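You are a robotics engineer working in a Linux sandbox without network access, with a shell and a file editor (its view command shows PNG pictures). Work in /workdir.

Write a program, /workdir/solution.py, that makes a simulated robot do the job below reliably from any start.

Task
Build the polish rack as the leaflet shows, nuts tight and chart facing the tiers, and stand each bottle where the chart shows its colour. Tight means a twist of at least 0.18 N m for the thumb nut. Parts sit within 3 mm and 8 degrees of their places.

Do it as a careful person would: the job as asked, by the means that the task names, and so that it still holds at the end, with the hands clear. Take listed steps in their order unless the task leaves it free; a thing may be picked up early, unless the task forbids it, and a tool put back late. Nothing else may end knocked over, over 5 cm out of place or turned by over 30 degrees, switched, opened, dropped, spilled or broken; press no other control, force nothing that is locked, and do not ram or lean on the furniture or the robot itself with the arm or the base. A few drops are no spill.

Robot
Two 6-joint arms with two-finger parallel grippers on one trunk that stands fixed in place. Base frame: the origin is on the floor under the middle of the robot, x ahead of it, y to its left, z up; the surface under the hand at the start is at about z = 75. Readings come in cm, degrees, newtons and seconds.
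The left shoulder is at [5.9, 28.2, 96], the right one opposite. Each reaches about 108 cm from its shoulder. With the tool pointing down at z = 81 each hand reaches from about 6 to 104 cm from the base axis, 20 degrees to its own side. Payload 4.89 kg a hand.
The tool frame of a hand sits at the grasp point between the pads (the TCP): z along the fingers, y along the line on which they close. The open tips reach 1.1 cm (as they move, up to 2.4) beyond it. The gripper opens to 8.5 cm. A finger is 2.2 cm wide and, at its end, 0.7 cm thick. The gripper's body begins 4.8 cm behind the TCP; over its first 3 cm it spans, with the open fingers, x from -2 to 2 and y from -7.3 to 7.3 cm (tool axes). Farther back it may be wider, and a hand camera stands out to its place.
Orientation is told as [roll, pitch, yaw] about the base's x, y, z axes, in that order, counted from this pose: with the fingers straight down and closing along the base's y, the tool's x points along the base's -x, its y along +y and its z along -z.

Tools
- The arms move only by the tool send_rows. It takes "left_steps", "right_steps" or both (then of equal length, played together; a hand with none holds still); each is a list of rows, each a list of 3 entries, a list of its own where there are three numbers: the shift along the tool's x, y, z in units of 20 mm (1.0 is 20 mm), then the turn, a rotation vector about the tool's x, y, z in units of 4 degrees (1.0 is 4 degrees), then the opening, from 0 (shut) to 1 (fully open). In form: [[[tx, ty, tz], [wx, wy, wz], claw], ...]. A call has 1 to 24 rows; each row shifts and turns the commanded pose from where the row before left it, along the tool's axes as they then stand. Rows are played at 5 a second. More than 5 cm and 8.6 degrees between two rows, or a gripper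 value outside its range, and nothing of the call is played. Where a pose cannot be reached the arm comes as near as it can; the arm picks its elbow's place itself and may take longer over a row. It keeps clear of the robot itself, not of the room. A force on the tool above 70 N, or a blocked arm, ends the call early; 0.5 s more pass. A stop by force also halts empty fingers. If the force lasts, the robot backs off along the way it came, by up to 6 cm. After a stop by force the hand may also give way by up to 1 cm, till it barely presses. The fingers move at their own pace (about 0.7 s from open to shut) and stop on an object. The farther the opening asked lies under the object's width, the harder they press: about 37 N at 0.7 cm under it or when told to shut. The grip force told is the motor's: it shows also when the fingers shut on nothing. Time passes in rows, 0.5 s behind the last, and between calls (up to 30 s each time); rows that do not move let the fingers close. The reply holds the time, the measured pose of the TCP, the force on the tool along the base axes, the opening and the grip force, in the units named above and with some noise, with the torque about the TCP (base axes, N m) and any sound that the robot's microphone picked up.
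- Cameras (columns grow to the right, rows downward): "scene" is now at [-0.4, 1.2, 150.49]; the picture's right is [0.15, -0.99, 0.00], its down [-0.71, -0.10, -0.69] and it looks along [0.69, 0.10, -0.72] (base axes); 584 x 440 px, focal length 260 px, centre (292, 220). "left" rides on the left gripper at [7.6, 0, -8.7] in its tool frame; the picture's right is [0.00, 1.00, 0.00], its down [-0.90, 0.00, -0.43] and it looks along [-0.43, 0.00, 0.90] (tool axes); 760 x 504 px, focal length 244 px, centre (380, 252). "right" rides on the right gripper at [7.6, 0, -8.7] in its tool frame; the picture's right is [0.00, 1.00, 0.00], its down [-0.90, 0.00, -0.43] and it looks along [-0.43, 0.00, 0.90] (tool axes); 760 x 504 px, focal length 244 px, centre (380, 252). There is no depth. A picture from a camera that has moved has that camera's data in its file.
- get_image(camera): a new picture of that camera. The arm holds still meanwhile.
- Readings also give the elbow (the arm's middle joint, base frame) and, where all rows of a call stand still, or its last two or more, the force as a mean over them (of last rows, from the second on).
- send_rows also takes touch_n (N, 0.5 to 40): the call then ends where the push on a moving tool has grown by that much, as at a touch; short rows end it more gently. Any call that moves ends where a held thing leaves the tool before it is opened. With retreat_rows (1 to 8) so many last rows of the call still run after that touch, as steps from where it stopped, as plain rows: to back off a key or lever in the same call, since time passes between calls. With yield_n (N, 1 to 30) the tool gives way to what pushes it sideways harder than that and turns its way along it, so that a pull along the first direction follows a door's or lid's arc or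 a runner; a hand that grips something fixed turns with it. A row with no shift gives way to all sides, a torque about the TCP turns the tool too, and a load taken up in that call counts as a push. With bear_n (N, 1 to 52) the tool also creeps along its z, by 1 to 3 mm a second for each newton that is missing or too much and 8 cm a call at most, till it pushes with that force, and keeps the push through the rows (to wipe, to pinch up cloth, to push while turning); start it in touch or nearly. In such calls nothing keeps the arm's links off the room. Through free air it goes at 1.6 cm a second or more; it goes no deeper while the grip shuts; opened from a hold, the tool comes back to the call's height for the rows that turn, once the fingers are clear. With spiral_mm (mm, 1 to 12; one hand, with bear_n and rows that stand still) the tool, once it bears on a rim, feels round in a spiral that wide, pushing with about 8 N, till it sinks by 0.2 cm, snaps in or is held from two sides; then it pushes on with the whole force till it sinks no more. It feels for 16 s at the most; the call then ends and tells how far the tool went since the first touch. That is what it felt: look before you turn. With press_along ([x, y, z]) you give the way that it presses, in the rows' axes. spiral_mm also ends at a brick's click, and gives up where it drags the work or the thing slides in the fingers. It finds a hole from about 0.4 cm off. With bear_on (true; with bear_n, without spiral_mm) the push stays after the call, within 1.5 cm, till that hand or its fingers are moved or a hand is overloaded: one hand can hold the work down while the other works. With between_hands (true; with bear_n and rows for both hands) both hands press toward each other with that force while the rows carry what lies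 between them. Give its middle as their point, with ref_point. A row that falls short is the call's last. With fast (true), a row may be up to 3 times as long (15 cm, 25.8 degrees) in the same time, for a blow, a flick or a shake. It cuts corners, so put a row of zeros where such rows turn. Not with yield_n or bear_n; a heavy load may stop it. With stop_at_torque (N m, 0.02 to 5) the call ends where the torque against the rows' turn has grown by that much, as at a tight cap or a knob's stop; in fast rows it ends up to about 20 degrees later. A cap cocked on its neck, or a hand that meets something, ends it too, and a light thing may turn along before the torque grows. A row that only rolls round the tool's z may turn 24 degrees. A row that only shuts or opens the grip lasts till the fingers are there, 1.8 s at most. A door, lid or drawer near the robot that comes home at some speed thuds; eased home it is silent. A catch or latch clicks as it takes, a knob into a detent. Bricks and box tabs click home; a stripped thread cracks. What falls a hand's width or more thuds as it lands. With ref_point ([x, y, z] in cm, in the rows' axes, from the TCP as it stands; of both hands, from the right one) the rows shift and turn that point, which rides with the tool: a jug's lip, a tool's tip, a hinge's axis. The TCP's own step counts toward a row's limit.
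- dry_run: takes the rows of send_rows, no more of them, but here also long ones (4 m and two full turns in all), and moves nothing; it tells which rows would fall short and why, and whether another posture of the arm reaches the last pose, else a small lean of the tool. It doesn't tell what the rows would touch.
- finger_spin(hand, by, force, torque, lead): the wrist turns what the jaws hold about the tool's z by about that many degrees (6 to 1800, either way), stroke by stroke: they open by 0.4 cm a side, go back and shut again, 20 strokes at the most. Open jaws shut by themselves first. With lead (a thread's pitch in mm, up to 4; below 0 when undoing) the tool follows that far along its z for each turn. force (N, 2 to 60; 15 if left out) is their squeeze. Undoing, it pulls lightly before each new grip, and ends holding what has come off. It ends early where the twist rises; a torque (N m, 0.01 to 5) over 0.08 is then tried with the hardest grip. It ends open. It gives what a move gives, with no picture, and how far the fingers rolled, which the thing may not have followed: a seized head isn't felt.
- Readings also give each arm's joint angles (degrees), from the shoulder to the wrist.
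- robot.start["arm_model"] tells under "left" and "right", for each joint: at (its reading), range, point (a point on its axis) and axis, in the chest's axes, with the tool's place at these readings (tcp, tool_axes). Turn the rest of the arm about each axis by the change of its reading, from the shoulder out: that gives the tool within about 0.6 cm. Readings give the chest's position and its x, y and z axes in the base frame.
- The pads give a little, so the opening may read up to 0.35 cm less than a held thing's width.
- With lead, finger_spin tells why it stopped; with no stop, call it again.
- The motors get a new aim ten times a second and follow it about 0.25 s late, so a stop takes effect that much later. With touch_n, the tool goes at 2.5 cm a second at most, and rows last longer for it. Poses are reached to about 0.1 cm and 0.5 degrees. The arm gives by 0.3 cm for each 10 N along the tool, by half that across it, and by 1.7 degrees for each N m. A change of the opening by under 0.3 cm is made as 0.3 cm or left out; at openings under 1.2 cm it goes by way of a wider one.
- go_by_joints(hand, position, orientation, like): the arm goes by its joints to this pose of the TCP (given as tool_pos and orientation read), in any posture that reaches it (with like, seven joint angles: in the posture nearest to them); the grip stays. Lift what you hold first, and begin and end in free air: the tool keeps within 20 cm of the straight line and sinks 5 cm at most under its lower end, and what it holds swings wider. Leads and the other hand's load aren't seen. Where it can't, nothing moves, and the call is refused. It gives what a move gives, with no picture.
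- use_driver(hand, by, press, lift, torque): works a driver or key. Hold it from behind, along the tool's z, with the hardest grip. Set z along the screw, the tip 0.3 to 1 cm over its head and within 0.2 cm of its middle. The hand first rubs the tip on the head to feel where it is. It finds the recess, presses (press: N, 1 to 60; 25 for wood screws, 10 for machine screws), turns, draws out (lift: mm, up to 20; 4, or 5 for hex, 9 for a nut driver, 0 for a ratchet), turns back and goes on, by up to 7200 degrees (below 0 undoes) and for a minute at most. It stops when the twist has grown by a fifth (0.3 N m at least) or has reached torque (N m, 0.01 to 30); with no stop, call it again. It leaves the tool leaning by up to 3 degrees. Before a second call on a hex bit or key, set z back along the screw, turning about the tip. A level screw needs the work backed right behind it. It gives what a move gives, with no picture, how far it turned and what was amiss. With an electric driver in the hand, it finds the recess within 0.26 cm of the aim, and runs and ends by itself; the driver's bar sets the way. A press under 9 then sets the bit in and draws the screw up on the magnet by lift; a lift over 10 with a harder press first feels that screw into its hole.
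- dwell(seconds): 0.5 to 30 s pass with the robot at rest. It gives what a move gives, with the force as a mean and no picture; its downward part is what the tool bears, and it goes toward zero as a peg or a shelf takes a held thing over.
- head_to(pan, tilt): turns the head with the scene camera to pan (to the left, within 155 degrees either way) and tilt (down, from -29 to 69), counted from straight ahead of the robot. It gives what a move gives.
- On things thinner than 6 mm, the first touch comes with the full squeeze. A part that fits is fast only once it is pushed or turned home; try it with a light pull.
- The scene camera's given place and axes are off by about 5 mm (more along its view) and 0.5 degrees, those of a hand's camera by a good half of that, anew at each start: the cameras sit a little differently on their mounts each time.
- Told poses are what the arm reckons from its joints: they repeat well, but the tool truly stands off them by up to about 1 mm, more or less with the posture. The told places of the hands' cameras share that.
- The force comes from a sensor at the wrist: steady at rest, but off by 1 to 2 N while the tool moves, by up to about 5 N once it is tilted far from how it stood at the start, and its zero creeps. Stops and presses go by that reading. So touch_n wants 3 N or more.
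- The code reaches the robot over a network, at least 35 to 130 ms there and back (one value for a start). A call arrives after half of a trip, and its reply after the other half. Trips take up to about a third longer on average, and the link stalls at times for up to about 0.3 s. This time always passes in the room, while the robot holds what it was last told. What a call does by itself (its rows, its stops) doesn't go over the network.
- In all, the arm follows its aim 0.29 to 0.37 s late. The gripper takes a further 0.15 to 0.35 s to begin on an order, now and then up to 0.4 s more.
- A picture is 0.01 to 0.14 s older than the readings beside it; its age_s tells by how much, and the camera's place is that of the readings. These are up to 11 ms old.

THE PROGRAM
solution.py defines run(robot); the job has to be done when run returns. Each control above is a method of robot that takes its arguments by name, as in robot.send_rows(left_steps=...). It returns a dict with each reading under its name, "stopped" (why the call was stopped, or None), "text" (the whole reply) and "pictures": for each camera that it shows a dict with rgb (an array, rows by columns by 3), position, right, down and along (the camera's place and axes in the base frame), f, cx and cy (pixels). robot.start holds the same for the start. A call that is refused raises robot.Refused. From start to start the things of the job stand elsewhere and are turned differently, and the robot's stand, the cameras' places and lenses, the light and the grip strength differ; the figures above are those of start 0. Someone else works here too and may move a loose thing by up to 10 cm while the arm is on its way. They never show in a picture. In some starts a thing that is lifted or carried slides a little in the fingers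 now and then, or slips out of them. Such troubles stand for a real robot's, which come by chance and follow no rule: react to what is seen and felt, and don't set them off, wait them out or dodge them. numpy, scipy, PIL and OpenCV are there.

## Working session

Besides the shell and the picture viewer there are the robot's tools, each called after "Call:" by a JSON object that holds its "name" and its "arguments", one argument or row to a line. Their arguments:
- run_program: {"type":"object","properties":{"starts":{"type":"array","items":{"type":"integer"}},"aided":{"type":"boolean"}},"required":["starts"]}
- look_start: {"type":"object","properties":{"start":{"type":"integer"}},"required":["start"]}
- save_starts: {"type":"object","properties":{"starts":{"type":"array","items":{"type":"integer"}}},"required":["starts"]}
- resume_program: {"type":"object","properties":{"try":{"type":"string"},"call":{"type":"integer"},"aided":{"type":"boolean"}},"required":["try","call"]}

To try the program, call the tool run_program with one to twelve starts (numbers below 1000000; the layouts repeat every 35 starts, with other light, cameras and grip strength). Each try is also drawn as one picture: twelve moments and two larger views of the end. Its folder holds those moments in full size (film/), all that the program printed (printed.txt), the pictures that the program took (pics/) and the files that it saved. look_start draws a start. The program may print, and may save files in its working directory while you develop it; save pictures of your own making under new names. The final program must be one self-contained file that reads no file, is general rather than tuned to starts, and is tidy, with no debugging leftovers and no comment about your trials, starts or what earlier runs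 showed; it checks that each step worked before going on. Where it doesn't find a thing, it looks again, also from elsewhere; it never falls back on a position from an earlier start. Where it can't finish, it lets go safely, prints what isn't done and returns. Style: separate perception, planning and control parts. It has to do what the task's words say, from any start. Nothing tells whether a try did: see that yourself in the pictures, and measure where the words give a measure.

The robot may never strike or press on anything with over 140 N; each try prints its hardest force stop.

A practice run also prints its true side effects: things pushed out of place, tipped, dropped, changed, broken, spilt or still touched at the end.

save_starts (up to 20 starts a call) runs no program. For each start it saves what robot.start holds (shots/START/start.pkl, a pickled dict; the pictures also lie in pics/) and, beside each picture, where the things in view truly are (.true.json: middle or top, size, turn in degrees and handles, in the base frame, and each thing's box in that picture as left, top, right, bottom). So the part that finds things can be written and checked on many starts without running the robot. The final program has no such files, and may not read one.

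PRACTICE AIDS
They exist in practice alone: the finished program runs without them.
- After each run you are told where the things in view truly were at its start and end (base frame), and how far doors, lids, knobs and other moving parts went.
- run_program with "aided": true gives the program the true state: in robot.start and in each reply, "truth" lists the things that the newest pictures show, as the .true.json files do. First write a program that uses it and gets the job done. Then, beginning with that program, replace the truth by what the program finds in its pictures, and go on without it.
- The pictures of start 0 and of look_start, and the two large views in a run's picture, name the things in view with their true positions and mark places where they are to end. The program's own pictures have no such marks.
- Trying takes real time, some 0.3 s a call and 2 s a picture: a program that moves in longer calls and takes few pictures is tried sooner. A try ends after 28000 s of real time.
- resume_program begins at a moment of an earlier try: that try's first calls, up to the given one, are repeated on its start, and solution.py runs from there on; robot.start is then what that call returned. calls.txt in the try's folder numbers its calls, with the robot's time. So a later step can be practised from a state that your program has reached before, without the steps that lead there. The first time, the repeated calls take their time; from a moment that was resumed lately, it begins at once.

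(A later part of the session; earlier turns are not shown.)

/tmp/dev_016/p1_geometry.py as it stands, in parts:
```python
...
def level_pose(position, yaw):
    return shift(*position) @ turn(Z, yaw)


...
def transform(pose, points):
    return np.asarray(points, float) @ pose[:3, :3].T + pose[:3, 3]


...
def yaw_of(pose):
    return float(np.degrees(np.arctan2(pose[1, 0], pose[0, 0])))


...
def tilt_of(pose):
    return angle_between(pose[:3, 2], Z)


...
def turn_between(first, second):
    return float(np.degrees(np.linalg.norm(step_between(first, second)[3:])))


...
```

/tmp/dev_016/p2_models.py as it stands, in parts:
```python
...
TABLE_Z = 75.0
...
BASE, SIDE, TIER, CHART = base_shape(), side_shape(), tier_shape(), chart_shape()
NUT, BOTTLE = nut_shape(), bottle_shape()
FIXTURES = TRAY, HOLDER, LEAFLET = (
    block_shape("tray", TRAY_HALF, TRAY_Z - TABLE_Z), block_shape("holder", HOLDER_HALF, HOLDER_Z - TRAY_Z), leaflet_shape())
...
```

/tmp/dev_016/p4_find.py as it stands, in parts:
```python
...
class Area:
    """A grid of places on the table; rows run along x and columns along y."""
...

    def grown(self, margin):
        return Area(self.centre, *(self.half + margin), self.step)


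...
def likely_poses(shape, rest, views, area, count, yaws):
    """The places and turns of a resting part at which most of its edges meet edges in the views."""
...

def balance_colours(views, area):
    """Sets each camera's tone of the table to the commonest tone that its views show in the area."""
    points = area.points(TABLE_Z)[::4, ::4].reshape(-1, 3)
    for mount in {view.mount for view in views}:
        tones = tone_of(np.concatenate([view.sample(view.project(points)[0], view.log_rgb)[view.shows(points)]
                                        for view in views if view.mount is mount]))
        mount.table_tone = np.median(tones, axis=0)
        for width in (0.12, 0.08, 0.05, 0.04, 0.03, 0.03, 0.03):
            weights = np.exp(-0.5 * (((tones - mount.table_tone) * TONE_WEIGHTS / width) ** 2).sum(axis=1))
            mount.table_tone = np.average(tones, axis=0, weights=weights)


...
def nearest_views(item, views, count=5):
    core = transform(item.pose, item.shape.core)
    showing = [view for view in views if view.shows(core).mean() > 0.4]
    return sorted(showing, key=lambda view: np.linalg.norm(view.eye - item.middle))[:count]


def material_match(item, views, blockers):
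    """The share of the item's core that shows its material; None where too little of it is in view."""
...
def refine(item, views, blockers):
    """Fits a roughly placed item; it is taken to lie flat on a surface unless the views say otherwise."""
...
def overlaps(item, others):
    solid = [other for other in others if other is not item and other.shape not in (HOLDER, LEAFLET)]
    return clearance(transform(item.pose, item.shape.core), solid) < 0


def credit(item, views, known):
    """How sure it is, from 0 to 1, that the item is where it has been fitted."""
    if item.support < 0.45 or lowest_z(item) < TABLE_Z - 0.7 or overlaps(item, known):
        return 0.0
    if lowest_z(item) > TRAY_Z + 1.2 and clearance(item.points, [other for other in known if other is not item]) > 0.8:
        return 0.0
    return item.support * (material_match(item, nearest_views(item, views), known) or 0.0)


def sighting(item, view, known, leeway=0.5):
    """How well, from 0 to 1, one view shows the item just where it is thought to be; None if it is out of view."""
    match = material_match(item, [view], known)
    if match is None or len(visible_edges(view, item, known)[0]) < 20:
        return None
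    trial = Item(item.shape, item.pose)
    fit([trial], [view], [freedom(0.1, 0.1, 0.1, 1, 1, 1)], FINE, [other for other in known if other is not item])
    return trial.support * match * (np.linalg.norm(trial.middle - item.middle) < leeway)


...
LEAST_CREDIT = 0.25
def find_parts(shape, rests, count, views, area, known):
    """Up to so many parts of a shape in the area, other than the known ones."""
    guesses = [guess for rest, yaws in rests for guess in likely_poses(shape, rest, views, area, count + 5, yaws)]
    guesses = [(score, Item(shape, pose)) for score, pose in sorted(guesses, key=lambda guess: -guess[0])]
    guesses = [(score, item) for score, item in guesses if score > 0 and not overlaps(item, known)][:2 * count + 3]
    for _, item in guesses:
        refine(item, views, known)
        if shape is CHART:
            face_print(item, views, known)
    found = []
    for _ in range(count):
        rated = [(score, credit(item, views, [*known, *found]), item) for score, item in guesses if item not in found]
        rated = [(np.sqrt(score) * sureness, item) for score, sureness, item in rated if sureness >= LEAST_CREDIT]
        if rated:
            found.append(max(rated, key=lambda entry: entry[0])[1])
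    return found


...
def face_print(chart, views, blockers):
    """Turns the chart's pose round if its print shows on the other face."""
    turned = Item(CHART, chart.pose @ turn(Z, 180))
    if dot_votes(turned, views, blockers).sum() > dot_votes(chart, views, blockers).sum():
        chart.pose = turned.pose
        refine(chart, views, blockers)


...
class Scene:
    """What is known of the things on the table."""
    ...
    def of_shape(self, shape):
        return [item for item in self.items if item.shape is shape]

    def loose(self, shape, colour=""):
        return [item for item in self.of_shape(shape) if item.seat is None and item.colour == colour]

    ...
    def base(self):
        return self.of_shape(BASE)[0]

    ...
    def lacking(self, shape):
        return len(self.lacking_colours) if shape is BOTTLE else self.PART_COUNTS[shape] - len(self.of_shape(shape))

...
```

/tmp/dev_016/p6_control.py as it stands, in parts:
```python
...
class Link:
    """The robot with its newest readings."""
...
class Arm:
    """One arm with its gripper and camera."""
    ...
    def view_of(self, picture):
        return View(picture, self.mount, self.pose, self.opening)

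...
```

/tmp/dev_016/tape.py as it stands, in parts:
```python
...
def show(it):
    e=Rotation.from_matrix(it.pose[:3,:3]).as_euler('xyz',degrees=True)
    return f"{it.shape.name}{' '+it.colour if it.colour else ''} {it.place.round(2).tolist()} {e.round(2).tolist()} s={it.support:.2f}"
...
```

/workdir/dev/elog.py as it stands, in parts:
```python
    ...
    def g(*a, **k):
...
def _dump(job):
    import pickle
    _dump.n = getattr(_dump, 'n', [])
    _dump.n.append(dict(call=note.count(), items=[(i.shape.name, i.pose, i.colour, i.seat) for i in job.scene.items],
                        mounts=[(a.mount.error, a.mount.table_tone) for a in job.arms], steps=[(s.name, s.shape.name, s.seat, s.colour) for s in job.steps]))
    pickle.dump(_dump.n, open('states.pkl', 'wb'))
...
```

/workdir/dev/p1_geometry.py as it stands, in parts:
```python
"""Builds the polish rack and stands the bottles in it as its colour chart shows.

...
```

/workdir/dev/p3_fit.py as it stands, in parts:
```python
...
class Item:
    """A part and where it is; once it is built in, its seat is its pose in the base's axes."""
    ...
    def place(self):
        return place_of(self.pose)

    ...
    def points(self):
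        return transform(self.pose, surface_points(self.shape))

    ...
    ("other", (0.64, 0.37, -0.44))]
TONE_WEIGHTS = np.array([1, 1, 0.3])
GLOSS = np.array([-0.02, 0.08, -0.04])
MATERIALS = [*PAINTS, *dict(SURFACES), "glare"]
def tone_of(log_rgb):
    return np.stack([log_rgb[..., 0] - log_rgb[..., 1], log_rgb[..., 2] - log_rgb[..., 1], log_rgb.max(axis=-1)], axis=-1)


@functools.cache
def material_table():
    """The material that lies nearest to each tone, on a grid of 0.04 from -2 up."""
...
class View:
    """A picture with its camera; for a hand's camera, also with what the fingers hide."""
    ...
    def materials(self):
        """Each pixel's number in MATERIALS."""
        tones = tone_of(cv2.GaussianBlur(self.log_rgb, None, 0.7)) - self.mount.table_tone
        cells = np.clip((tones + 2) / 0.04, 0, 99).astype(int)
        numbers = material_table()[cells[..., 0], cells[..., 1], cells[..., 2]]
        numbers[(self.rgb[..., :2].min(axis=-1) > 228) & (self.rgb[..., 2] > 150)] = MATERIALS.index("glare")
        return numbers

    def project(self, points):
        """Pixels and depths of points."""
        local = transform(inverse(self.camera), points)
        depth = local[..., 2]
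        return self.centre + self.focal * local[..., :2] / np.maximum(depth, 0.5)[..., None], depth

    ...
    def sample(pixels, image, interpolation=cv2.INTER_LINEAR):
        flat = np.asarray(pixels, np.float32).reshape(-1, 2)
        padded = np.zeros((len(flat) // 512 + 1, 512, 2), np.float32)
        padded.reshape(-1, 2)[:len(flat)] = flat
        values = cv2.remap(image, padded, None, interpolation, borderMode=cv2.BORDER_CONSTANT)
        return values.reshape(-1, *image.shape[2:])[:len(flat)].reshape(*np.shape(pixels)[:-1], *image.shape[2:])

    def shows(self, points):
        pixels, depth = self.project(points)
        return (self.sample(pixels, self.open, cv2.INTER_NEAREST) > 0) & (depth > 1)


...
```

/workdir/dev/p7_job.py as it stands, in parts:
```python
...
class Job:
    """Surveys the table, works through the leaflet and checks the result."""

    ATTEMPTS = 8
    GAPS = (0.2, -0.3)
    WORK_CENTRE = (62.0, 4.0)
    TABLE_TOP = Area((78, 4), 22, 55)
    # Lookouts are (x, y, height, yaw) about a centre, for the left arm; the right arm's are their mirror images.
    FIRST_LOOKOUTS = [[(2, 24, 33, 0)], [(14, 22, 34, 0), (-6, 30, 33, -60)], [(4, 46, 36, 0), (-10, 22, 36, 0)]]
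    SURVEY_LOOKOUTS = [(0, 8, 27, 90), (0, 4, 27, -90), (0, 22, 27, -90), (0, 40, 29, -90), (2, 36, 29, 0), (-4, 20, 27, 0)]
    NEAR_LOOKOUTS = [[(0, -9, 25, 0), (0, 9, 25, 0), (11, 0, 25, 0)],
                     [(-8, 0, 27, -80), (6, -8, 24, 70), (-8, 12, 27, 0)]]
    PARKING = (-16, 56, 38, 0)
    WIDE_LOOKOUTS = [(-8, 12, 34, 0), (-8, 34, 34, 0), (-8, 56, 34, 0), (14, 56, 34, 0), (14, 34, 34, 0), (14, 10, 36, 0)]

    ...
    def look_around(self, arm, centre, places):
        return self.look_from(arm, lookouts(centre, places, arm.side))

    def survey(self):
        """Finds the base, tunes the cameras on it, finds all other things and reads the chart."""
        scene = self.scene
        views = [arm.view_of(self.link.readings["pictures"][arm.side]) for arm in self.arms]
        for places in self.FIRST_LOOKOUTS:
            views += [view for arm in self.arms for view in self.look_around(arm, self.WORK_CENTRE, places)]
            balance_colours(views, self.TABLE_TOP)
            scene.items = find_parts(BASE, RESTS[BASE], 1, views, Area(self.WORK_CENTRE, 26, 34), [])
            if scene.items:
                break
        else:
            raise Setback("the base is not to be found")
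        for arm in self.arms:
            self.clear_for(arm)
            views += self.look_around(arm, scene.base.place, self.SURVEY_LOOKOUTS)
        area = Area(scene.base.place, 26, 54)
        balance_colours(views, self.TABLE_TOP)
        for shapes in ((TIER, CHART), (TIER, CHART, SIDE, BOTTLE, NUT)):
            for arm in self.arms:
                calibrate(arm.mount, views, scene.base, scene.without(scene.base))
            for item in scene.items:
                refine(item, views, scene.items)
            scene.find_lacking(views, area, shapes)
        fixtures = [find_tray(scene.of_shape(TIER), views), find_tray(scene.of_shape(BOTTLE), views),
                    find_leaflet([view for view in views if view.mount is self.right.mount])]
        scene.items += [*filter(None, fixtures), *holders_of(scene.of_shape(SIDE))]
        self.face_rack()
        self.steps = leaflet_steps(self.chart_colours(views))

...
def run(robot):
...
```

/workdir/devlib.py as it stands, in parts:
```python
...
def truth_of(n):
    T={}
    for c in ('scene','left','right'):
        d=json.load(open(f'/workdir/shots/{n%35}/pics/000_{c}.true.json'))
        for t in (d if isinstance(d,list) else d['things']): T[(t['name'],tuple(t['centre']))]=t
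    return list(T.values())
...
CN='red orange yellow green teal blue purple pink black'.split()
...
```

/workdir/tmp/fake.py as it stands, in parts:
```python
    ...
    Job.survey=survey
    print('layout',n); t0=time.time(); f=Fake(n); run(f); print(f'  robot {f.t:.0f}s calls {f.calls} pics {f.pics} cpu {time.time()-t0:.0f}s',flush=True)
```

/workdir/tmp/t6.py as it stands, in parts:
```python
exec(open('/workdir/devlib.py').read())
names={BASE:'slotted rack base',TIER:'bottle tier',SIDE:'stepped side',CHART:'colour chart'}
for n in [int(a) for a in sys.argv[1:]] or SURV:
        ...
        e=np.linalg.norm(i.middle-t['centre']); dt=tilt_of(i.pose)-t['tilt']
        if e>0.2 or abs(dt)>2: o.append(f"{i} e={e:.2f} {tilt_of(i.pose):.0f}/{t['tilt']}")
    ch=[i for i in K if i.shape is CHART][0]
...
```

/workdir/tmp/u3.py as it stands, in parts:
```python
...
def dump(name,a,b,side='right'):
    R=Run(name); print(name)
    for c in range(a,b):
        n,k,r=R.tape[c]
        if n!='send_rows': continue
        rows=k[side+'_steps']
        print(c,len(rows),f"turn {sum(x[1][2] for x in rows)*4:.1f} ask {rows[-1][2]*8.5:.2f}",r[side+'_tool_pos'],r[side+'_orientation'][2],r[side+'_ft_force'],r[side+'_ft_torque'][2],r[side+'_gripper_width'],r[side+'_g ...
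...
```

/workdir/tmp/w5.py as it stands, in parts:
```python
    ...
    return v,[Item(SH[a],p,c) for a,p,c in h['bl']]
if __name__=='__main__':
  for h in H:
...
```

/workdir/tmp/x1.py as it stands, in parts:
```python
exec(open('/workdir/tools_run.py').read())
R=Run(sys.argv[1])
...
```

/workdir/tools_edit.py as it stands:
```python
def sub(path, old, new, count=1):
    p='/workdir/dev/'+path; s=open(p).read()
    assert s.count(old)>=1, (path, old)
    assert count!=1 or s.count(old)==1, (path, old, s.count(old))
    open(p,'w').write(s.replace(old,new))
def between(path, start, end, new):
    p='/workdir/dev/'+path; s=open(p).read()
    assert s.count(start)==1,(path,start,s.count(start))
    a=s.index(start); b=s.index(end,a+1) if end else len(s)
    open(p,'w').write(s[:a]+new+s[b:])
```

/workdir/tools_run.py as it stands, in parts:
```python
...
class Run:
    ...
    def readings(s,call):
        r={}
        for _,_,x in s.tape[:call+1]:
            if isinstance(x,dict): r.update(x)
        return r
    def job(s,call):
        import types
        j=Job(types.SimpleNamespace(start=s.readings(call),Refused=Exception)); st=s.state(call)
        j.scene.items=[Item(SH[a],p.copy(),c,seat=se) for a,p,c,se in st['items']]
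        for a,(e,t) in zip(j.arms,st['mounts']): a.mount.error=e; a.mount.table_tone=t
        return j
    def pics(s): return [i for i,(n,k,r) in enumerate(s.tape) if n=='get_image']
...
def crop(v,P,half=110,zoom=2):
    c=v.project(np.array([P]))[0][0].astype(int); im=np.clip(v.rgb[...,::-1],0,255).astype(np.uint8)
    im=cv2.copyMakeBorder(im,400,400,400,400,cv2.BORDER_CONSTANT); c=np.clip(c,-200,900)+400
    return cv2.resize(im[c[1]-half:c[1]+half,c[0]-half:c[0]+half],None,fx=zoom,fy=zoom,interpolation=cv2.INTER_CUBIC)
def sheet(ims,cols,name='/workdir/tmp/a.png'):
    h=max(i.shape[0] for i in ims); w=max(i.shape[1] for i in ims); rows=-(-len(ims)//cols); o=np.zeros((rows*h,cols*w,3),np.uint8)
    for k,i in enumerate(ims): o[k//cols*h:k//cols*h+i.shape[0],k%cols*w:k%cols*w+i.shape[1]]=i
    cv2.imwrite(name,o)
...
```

View /workdir/runs/017_start15/film.png

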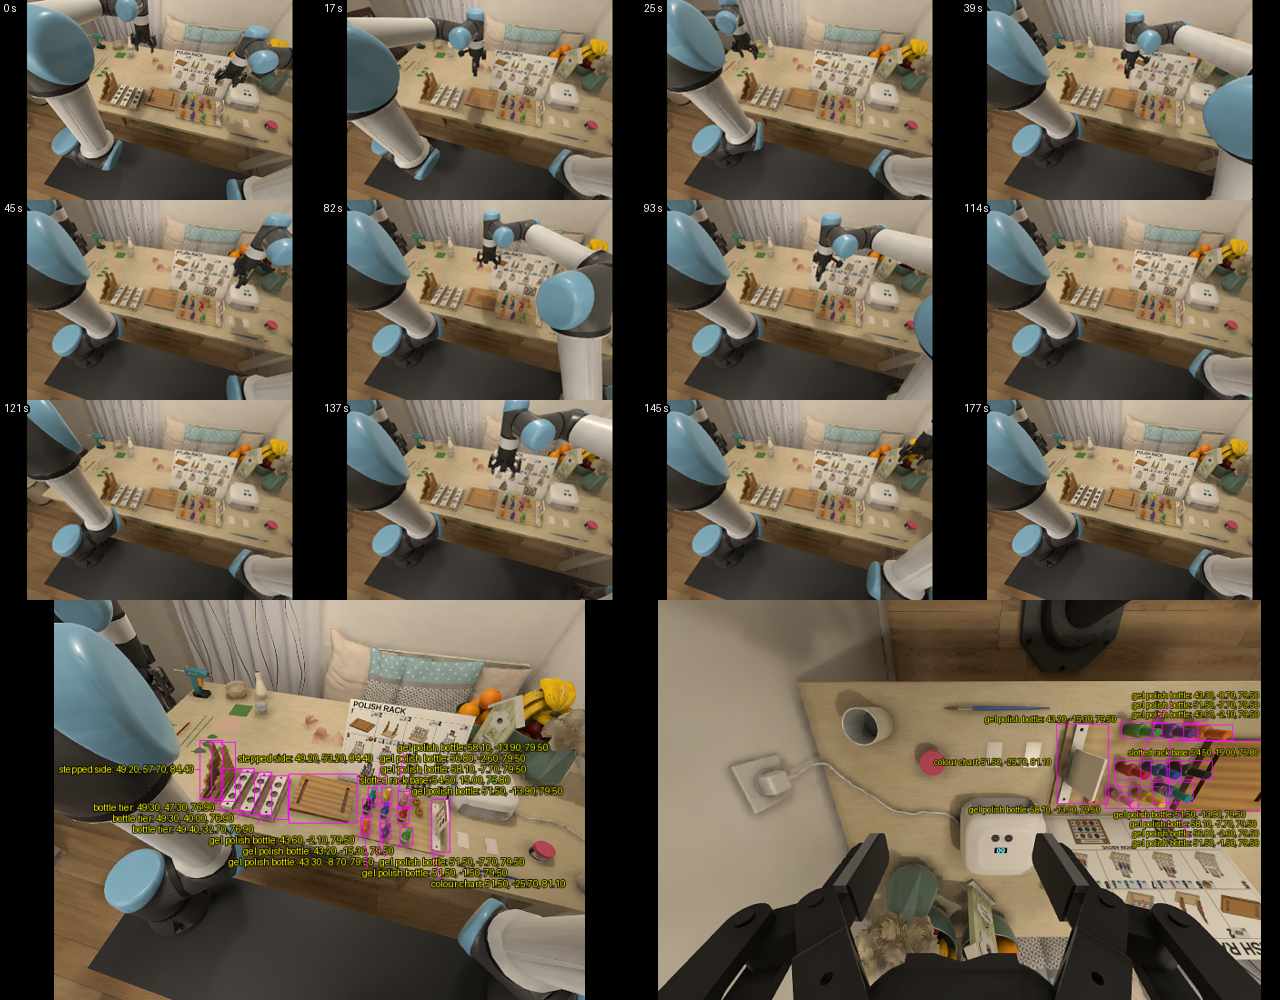

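```bash
cd /workdir && cat >> tools_run.py <<'E'
def replay_job(name):
    """A job whose look_around hands out the recorded views that were taken at the asked places."""
    import types
    from PIL import Image
    R=Run(name); fs=sorted(glob.glob(f'{R.dir}/pics/*.png'),key=lambda f:int(os.path.basename(f).split('_')[0]))
    start=dict(R.tape[0][2]); start['pictures']={c:dict(p,rgb=np.array(Image.open([f for f in fs[:3] if c in os.path.basename(f)][0]).convert('RGB'))) for c,p in start['pictures'].items()}
    j=Job(types.SimpleNamespace(start=start,Refused=Exception)); pool=[]; rd={}
    k=3
    for c,(n,kw,r) in enumerate(R.tape[:90]):
        if isinstance(r,dict): rd.update(r)
        if n=='get_image':
            side=kw['camera']; a=Arm(Link(types.SimpleNamespace(start=rd)),side); pool.append((side,a.pose,a.opening,dict(r['pictures'][side]),fs[k],c)); k+=1
    j.views=[]
    def look_from(arm,poses,opening=None):
        out=[]
        for p in poses:
            for e in pool:
                if e[0]==arm.side and np.linalg.norm((e[1]-p)[:2,3])<1.5 and turn_between(e[1],p)<5:
                    v=View(dict(e[3],rgb=np.array(Image.open(e[4]).convert('RGB'))),arm.mount,e[1],e[2]); v.side=e[0]; v.call=e[5]; out.append(v); pool.remove(e) if False else None; break
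        j.views+=out; return out
    j.look_from=look_from; j.park=lambda a:None; j.R=R
    return j
E
python3 - <<'E'
exec(open('/workdir/tools_run.py').read())
j=replay_job('017_start15')
j.chart_colours=lambda v:[CN[:3],CN[3:6],CN[6:]]
_fp=find_parts
def find_parts(shape,rests,count,views,area,known):
    if shape is CHART:
        G=[g for rest,yaws in rests for g in likely_poses(shape,rest,views,area,6,yaws)]
        for s,p in sorted(G,key=lambda g:-g[0])[:8]:
            it=Item(CHART,p); o=overlaps(it,known); refine(it,views,known); face_print(it,views,known)
            print(round(s,3),p[:3,3].round(1),round(yaw_of(p)),o,show(it),material_match(it,nearest_views(it,views),known))
        global V; V=views
        raise SystemExit
    return _fp(shape,rests,count,views,area,known)
try: j.survey()
except SystemExit: pass
it=Item(CHART,level_pose((51.5,-25.7,75.9),-90)); refine(it,V,[]); face_print(it,V,[]); print(show(it),[a.mount.table_tone for a in j.arms])
core=transform(it.pose,CHART.core)
for v in nearest_views(it,V):
    print([MATERIALS[k] for k in v.sample(v.project(core)[0],v.materials,cv2.INTER_NEAREST)]); print((tone_of(v.sample(v.project(core)[0],v.log_rgb))-v.mount.table_tone)[[0,4,7,11]].round(2).tolist())
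sheet([crop(v,it.middle,110,1.5) for v in nearest_views(it,V)],3)
E
```

```text
0.1 [49.2 46.7 75.9] 90 True chart [49.39, 46.69, 75.0] [-0.0, 0.0, 89.92] s=0.29 None
0.087 [49.2 39.7 75.9] 90 True chart [49.65, 39.55, 75.9] [-0.0, 0.0, -95.42] s=0.26 None
0.087 [47.  46.7 75.9] 90 True chart [47.45, 46.72, 75.9] [-0.0, 0.0, 87.67] s=0.29 0.0
0.079 [48.7 47.4 75. ] 90 False chart [48.92, 47.38, 75.9] [0.0, -0.0, 89.96] s=0.28 None
0.077 [51.7 46.7 75.9] 90 True chart [51.33, 46.71, 75.0] [0.0, 0.0, 90.3] s=0.27 0.0
0.072 [48.5 39.9 75. ] 90 False chart [48.29, 40.36, 75.0] [-0.0, -0.0, 90.23] s=0.27 None
0.071 [47.  47.4 75. ] 90 False chart [47.09, 47.39, 75.9] [-0.0, -0.0, 89.37] s=0.24 0.0
0.065 [47.  39.4 75.9] 90 True chart [46.85, 39.19, 76.36] [0.52, 0.28, -88.27] s=0.22 0.0
chart [51.48, -25.74, 75.9] [0.0, -0.0, -90.0] s=0.87 [array([ 0.1458445 , -0.29775347,  5.31894281]), array([ 0.07663757, -0.13380387,  5.15707613])]
['table', 'table', 'table', 'table', 'table', 'table', 'table', 'table', 'table', 'table', 'table', 'table']
[[0.0, 0.0, 0.06], [0.01, 0.02, 0.08], [-0.01, -0.0, -0.0], [-0.01, -0.01, 0.07]]
['table', 'table', 'table', 'table', 'table', 'table', 'table', 'table', 'table', 'table', 'table', 'table']
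[[0.0, -0.03, -0.21], [-0.0, 0.0, 0.03], [-0.0, -0.01, -0.1], [0.0, -0.01, 0.02]]
['table', 'table', 'table', 'table', 'table', 'table', 'table', 'table', 'table', 'table', 'table', 'table']
[[0.0, -0.01, 0.09], [0.0, -0.0, 0.11], [-0.01, -0.03, -0.14], [0.0, -0.01, 0.11]]
['table', 'table', 'table', 'table', 'table', 'table', 'table', 'table', 'table', 'table', 'table', 'table']
[[-0.0, 0.0, 0.05], [-0.01, -0.01, 0.1], [-0.0, -0.0, 0.04], [-0.01, -0.0, 0.11]]
['table', 'table', 'table', 'table', 'table', 'table', 'table', 'table', 'table', 'table', 'table', 'table']
[[-0.01, -0.01, 0.01], [-0.01, 0.0, 0.04], [0.0, -0.01, 0.02], [-0.01, -0.0, 0.03]]
```

View /workdir/tmp/a.png

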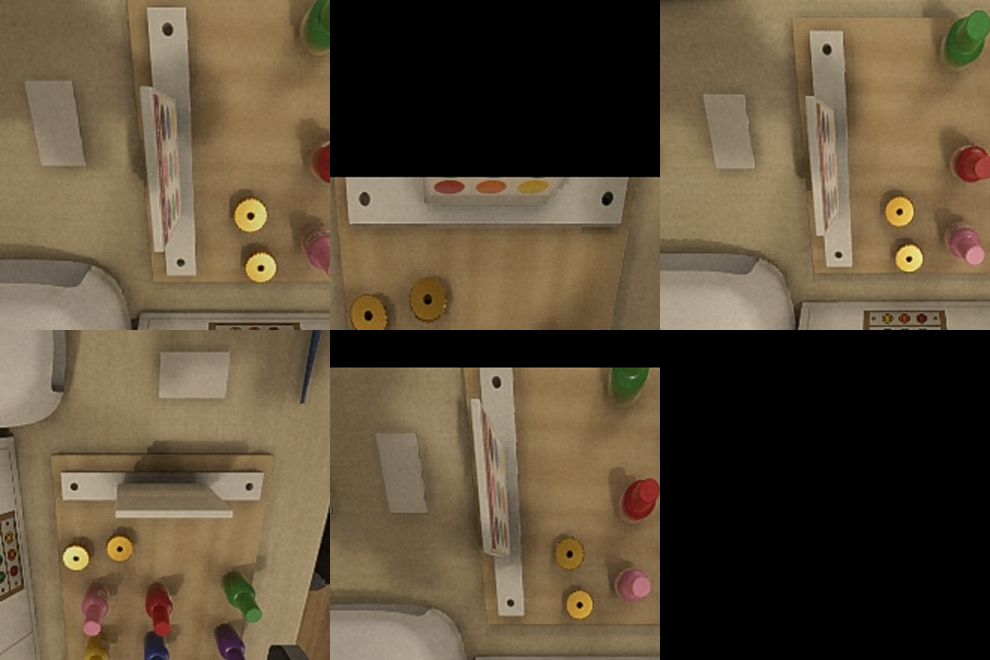

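```bash
cd /workdir && cat > tmp/c1.py <<'E'
exec(open('/workdir/tools_run.py').read())
np.set_printoptions(precision=2,suppress=True,linewidth=200)
for d in sorted(glob.glob('/workdir/runs/01[3-7]_*')):
    name=os.path.basename(d); j=replay_job(name)
    if j.R.states: base=[p for a,p,c,s in j.R.states[0]['items'] if a=='base'][0]
    else: base=level_pose((54.5,15,76.6),0)
    views=[a.view_of(j.link.readings['pictures'][a.side]) for a in j.arms]
    views+=[v for a in j.arms for v in j.look_around(a,j.WORK_CENTRE,j.FIRST_LOOKOUTS[0])]
    balance_colours(views,j.TABLE_TOP); first=[a.mount.table_tone.copy() for a in j.arms]
    for a in j.arms: views+=j.look_around(a,base[:3,3],j.SURVEY_LOOKOUTS)
    balance_colours(views,j.TABLE_TOP)
    P=transform(base,list(itertools.product(np.linspace(-7.5,7.5,12),np.linspace(-7,7,12),[0])))
    o=[]
    for a,f in zip(j.arms,first):
        t=np.median(tone_of(np.concatenate([v.sample(v.project(P)[0],v.log_rgb)[v.shows(P)] for v in views if v.mount is a.mount])),axis=0)
        o.append(f'{a.mount.table_tone} b{t-a.mount.table_tone} f{f-a.mount.table_tone}')
    print(name[4:].ljust(8),len(views),' | '.join(o))
E
python3 tmp/c1.py
```

```text
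start0   16 [ 0.03 -0.15  5.26] b[ 0.16 -0.27 -0.07] f[ 0.  0. -0.] | [ 0.12 -0.21  5.46] b[ 0.16 -0.26 -0.07] f[-0.    0.    0.03]
start2   16 [ 0.06 -0.19  5.41] b[ 0.16 -0.27 -0.13] f[ 0.   -0.   -0.05] | [ 0.11 -0.19  5.4 ] b[ 0.16 -0.26 -0.1 ] f[ 0.    0.   -0.01]
start4   16 [ 0.03 -0.12  5.43] b[ 0.17 -0.26 -0.11] f[-0.  0. -0.] | [ 0.08 -0.14  5.32] b[ 0.16 -0.27 -0.1 ] f[-0.   -0.    0.01]
start5   16 [ 0.08 -0.2   5.37] b[ 0.16 -0.27 -0.11] f[ 0.    0.   -0.03] | [ 0.08 -0.2   5.39] b[ 0.16 -0.27 -0.11] f[-0.    0.   -0.02]
start1   16 [ 0.07 -0.17  5.32] b[ 0.17 -0.27 -0.11] f[ 0.   -0.    0.02] | [ 0.1  -0.16  5.26] b[ 0.17 -0.27 -0.08] f[-0.    0.   -0.01]
start3   16 [ 0.05 -0.15  5.24] b[ 0.18 -0.27 -0.12] f[-0.    0.    0.04] | [ 0.1  -0.17  5.34] b[ 0.17 -0.27 -0.11] f[-0.   -0.    0.04]
start32  16 [ 0.07 -0.2   5.36] b[ 0.17 -0.27 -0.11] f[0.   0.   0.02] | [ 0.07 -0.19  5.32] b[ 0.16 -0.26 -0.09] f[-0.    0.   -0.01]
start4   16 [ 0.03 -0.12  5.44] b[ 0.17 -0.26 -0.1 ] f[-0.  0. -0.] | [ 0.08 -0.14  5.33] b[ 0.16 -0.26 -0.1 ] f[-0.   -0.    0.01]
start36  16 [ 0.05 -0.14  5.34] b[ 0.17 -0.26 -0.12] f[ 0.   -0.   -0.05] | [ 0.06 -0.13  5.2 ] b[ 0.17 -0.26 -0.06] f[-0.  0. -0.]
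start38  16 [ 0.09 -0.19  5.4 ] b[ 0.17 -0.28 -0.13] f[-0. -0. -0.] | [ 0.09 -0.19  5.33] b[ 0.16 -0.27 -0.11] f[ 0.   -0.    0.03]
start64  16 [ 0.04 -0.13  5.18] b[ 0.17 -0.26 -0.13] f[-0.   -0.   -0.02] | [ 0.07 -0.16  5.22] b[ 0.17 -0.26 -0.14] f[ 0.   -0.    0.01]
start67  16 [ 0.09 -0.19  5.29] b[ 0.17 -0.27 -0.12] f[ 0.   -0.    0.01] | [ 0.12 -0.2   5.41] b[ 0.16 -0.27 -0.1 ] f[-0.    0.    0.01]
start102 16 [ 0.11 -0.21  5.27] b[ 0.17 -0.27 -0.08] f[0.   0.   0.01] | [ 0.07 -0.17  5.18] b[ 0.17 -0.26 -0.09] f[-0.  0.  0.]
start63  16 [ 0.01 -0.13  5.27] b[ 0.16 -0.27 -0.1 ] f[ 0. -0. -0.] | [ 0.05 -0.14  5.37] b[ 0.16 -0.26 -0.11] f[ 0.   -0.   -0.02]
start71  16 [ 0.07 -0.17  5.31] b[ 0.17 -0.27 -0.11] f[-0.   -0.    0.01] | [ 0.1  -0.21  5.27] b[ 0.17 -0.27 -0.08] f[-0.   -0.    0.02]
start81  16 [ 0.06 -0.18  5.19] b[ 0.17 -0.27 -0.11] f[ 0.   -0.   -0.05] | [ 0.07 -0.17  5.31] b[ 0.17 -0.27 -0.11] f[-0. -0.  0.]
start15  16 [ 0.15 -0.3   5.32] b[ 0.18 -0.25 -0.18] f[-0.    0.    0.04] | [ 0.08 -0.13  5.16] b[ 0.24 -0.39 -0.19] f[-0.    0.   -0.01]
start6   16 [ 0.04 -0.12  5.22] b[ 0.17 -0.27 -0.14] f[-0.  0.  0.] | [ 0.08 -0.14  5.35] b[ 0.16 -0.27 -0.09] f[-0.   -0.   -0.04]
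start7   16 [ 0.07 -0.17  5.53] b[ 0.17 -0.27 -0.09] f[-0.   -0.    0.02] | [ 0.07 -0.19  5.41] b[ 0.17 -0.26 -0.09] f[ 0.   -0.    0.02]
start8   16 [ 0.06 -0.17  5.45] b[ 0.16 -0.27 -0.11] f[-0.    0.    0.02] | [ 0.03 -0.16  5.31] b[ 0.17 -0.26 -0.12] f[0.   0.   0.02]
```

```bash
cd /workdir && python3 - <<'E'
from tools_edit import *
between('p4_find.py','def balance_colours(views, area):','@functools.cache\ndef bottle_probes','''def balance_colours(views, points, known_tone=(0, 0, 0)):
    """Sets each camera's tone of the table by the commonest tone that it shows at the points, which have a known one."""
    for mount in {view.mount for view in views}:
        tones = tone_of(np.concatenate([view.sample(view.project(points)[0], view.log_rgb)[view.shows(points)]
                                        for view in views if view.mount is mount]))
        if len(tones) > 50:
            commonest = np.median(tones, axis=0)
            for width in (0.12, 0.08, 0.05, 0.04, 0.03, 0.03, 0.03):
                weights = np.exp(-0.5 * (((tones - commonest) * TONE_WEIGHTS / width) ** 2).sum(axis=1))
                commonest = np.average(tones, axis=0, weights=weights + 1e-12)
            mount.table_tone = commonest - known_tone
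    for view in views:
        view.forget_materials()


''')
sub('p3_fit.py','''        return numbers

''','''        return numbers

    def forget_materials(self):
        vars(self).pop("materials", None)

''')
sub('p3_fit.py','''TONE_WEIGHTS = ''','''BASE_TONE = (0.167, -0.266, -0.105)
TONE_WEIGHTS = ''')
sub('p4_find.py','''    def grown(self''','''    def samples(self, z):
        return self.points(z)[::4, ::4].reshape(-1, 3)

    def grown(self''')
sub('p7_job.py','''            balance_colours(views, self.TABLE_TOP)
''','''            balance_colours(views, self.TABLE_TOP.samples(TABLE_Z))
''')
sub('p7_job.py','''        balance_colours(views, self.TABLE_TOP)
''','''        balance_colours(views, Area(scene.base.place, 6, 6, step=0.1).samples(scene.base.place[2]), BASE_TONE)
''')
sub('p7_job.py',"TABLE_TOP = Area((78, 4), 22, 55)","TABLE_TOP = Area((72, 4), 24, 62)")
E
cat > tmp/s1.py <<'E'
# offline survey replay against truth: s1.py run...
exec(open('/workdir/tools_run.py').read())
names={BASE:'slotted rack base',TIER:'bottle tier',SIDE:'stepped side',CHART:'colour chart',BOTTLE:'gel polish bottle'}
def report(name,items,steps,secs=''):
    n=int(name.split('start')[1]); T=truth_of(n%35); o=[]
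    for i in items:
        if i.shape in names:
            t=min([t for t in T if t['name']==names[i.shape]],key=lambda t:np.linalg.norm(i.middle-t['centre']))
            e=np.linalg.norm(i.middle-t['centre']); dt=tilt_of(i.pose)-t['tilt']
            if e>0.3 or abs(dt)>3: o.append(f"{i} e={e:.2f} {tilt_of(i.pose):.0f}/{t['tilt']}")
        if i.shape is NUT and (abs(i.place[2]-75.9)>.01 or tilt_of(i.pose)>1): o.append(f'nut {i.place.round(1)} {tilt_of(i.pose):.0f}')
    S=Scene(); S.items=items
    print(name[4:],f'L{n%35}',secs,len(items),[(h.name,S.lacking(h)) for h in (TIER,CHART,SIDE,BOTTLE,NUT) if S.lacking(h)],[len(S.of_shape(h)) for h in FIXTURES],o,[s for s in steps if s]==['black','pink','purple','blue','teal','green','yellow','orange','red'],flush=True)
if __name__=='__main__':
  for name in sys.argv[1:]:
    t0=time.time(); j=replay_job(name)
    try: j.survey()
    except (Setback,Unfinished) as e: print(e)
    report(name,j.scene.items,[s.colour for s in j.steps],f'{time.time()-t0:.0f}s')
E
python3 tmp/s1.py 017_start15 016_start71 & python3 - <<'E'
exec(open('/workdir/tools_run.py').read())
ims=[]
for name,c,P in (('017_start6',41,(67.3,-26.5)),('017_start6',61,(52.2,-25.8)),('017_start7',42,(62.4,-34.8)),('017_start7',62,(70.4,-34.8)),('017_start8',41,(80.8,-34.4))):
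    R=Run(name); k=[p for p in R.pics() if p>c][0]; ims.append(crop(R.view(k),(*P,76.5),60,2))
sheet(ims,5)
E
wait; sed -n '/DROPPED nut/,/setback/p' runs/017_start8/log.txt | head -12 | cut -c1-200
```

```text
start15 L15 43s 23 [] [2, 2, 1] [] True
start71 L1 41s 23 [] [2, 2, 1] [] True
[41 92s] DROPPED nut 5.740695184982167 [ 80.8 -34.4  75.9]
[51 105s]  plan nut [61.91, -34.74, 75.9] [0.0, -0.0, -0.0] s=0.93 right c=0.5 w=2.6 ['yaw 15 lean 0 gap 1.7', 'yaw 15 lean 0 gap 1.7'] 
[55 110s]  sighting nut 0.00 
[55 110s]  confirm False nut [61.92, -34.79, 75.9] [-0.0, 0.0, 13.98] s=0.90 moved [-0.0, -0.05, 0.0, -0.0, 0.0, -1.02] 
[55 110s] >lose nut [61.92, -34.79, 75.9] [-0.0, 0.0, 13.98] s=0.90
[55 110s] !!pick the nut is not where it was
[55 110s] setback the nut is not where it was
```

View /workdir/tmp/a.png

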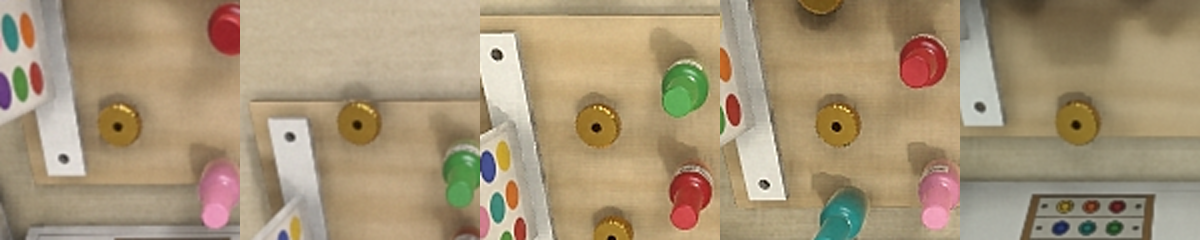

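```bash
cd /workdir
python3 - <<'E'
exec(open('/workdir/tools_run.py').read())
R=Run('017_start8')
ims=[]
for c in (53,55):
    j=R.job(51); v=R.view(c,j); n=min(j.scene.loose(NUT),key=lambda i:np.linalg.norm(i.place-(61.9,-34.8,75.9)))
    n.pose=level_pose((61.92,-34.79,75.9),0)
    core=transform(n.pose,n.shape.core)
    print(c,[MATERIALS[k] for k in v.sample(v.project(core)[0],v.materials,cv2.INTER_NEAREST)],sighting(n,v,j.scene.items), v.sample(v.project(core)[0],v.rgb).round().tolist()[:3],v.mount.table_tone)
    ims.append(crop(v,n.middle,45,3))
sheet(ims,4)
E
```

```text
53 ['yellow', 'yellow', 'yellow', 'yellow', 'brass', 'brass', 'brass', 'brass'] 0.8152173913043478 [[166.0, 137.0, 54.0], [178.0, 147.0, 59.0], [182.0, 152.0, 62.0]] [ 0.03114389 -0.159823    5.31245425]
55 ['table', 'white', 'white', 'white', 'white', 'table', 'table', 'table'] 0.0 [[209.0, 216.0, 169.0], [207.0, 217.0, 202.0], [206.0, 216.0, 216.0]] [ 0.03114389 -0.159823    5.31245425]
```

View /workdir/tmp/a.png

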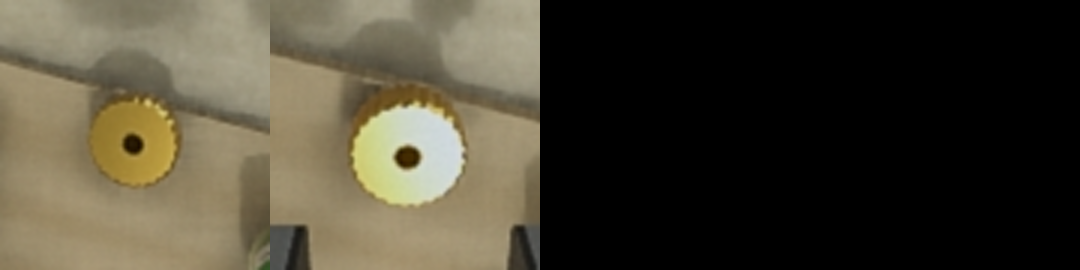

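```bash
cd /workdir && python3 - <<'E'
from tools_edit import *
sub('p4_find.py','''def credit(item, views, known):''','''def sureness(item, match):
    """A fit's worth from its edges and its material. Highlights change the latter, but only a bottle is told by it."""
    by_edges_alone = 0.0 if item.shape is BOTTLE else min((item.support - 0.6) / 0.3, 1.0)
    return item.support * max(match or 0.0, by_edges_alone)


def credit(item, views, known):''')
sub('p4_find.py',"    return item.support * (material_match(item, nearest_views(item, views), known) or 0.0)","    return sureness(item, material_match(item, nearest_views(item, views), known))")
sub('p4_find.py',"    return trial.support * match * (np.linalg.norm","    return sureness(trial, match) * (np.linalg.norm")
sub('p4_find.py',"[(np.sqrt(score) * sureness, item) for score, sureness, item in rated if sureness >= LEAST_CREDIT]","[(np.sqrt(score) * sure, item) for score, sure, item in rated if sure >= LEAST_CREDIT]")
E
cat > dev/e10.py <<'E'


def _work(job):
    try: job.survey()
    finally: _dump(job)
    job.steps = []; job.withdraw = lambda: None
Job.work = _work
Job.withdraw = lambda j: None
E
cat > tmp/s2.py <<'E'
# report of recorded surveys: s2.py run...
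__name__='x'; exec(open('/workdir/tmp/s1.py').read())
for d in sys.argv[1:]:
    name=os.path.basename(d); R=Run(name); st=R.states[0]
    items=[Item(SH[a],p,c) for a,p,c,s in st['items']]
    report(name,items,[s[3] for s in st['steps']],f"call {st['call']}")
    if len(st['steps']): pickle.dump([(i.shape.name,i.pose,i.colour) for i in items if i.shape is not HOLDER],open(f"/workdir/tmp/scene{int(name.split('start')[1])%35}.pkl",'wb'))
E
mkdir -p tmp/oldscenes && cp tmp/scene*.pkl tmp/oldscenes/; ./build.sh dev/elog.py dev/e10.py
```

```text
2518 solution.py
```

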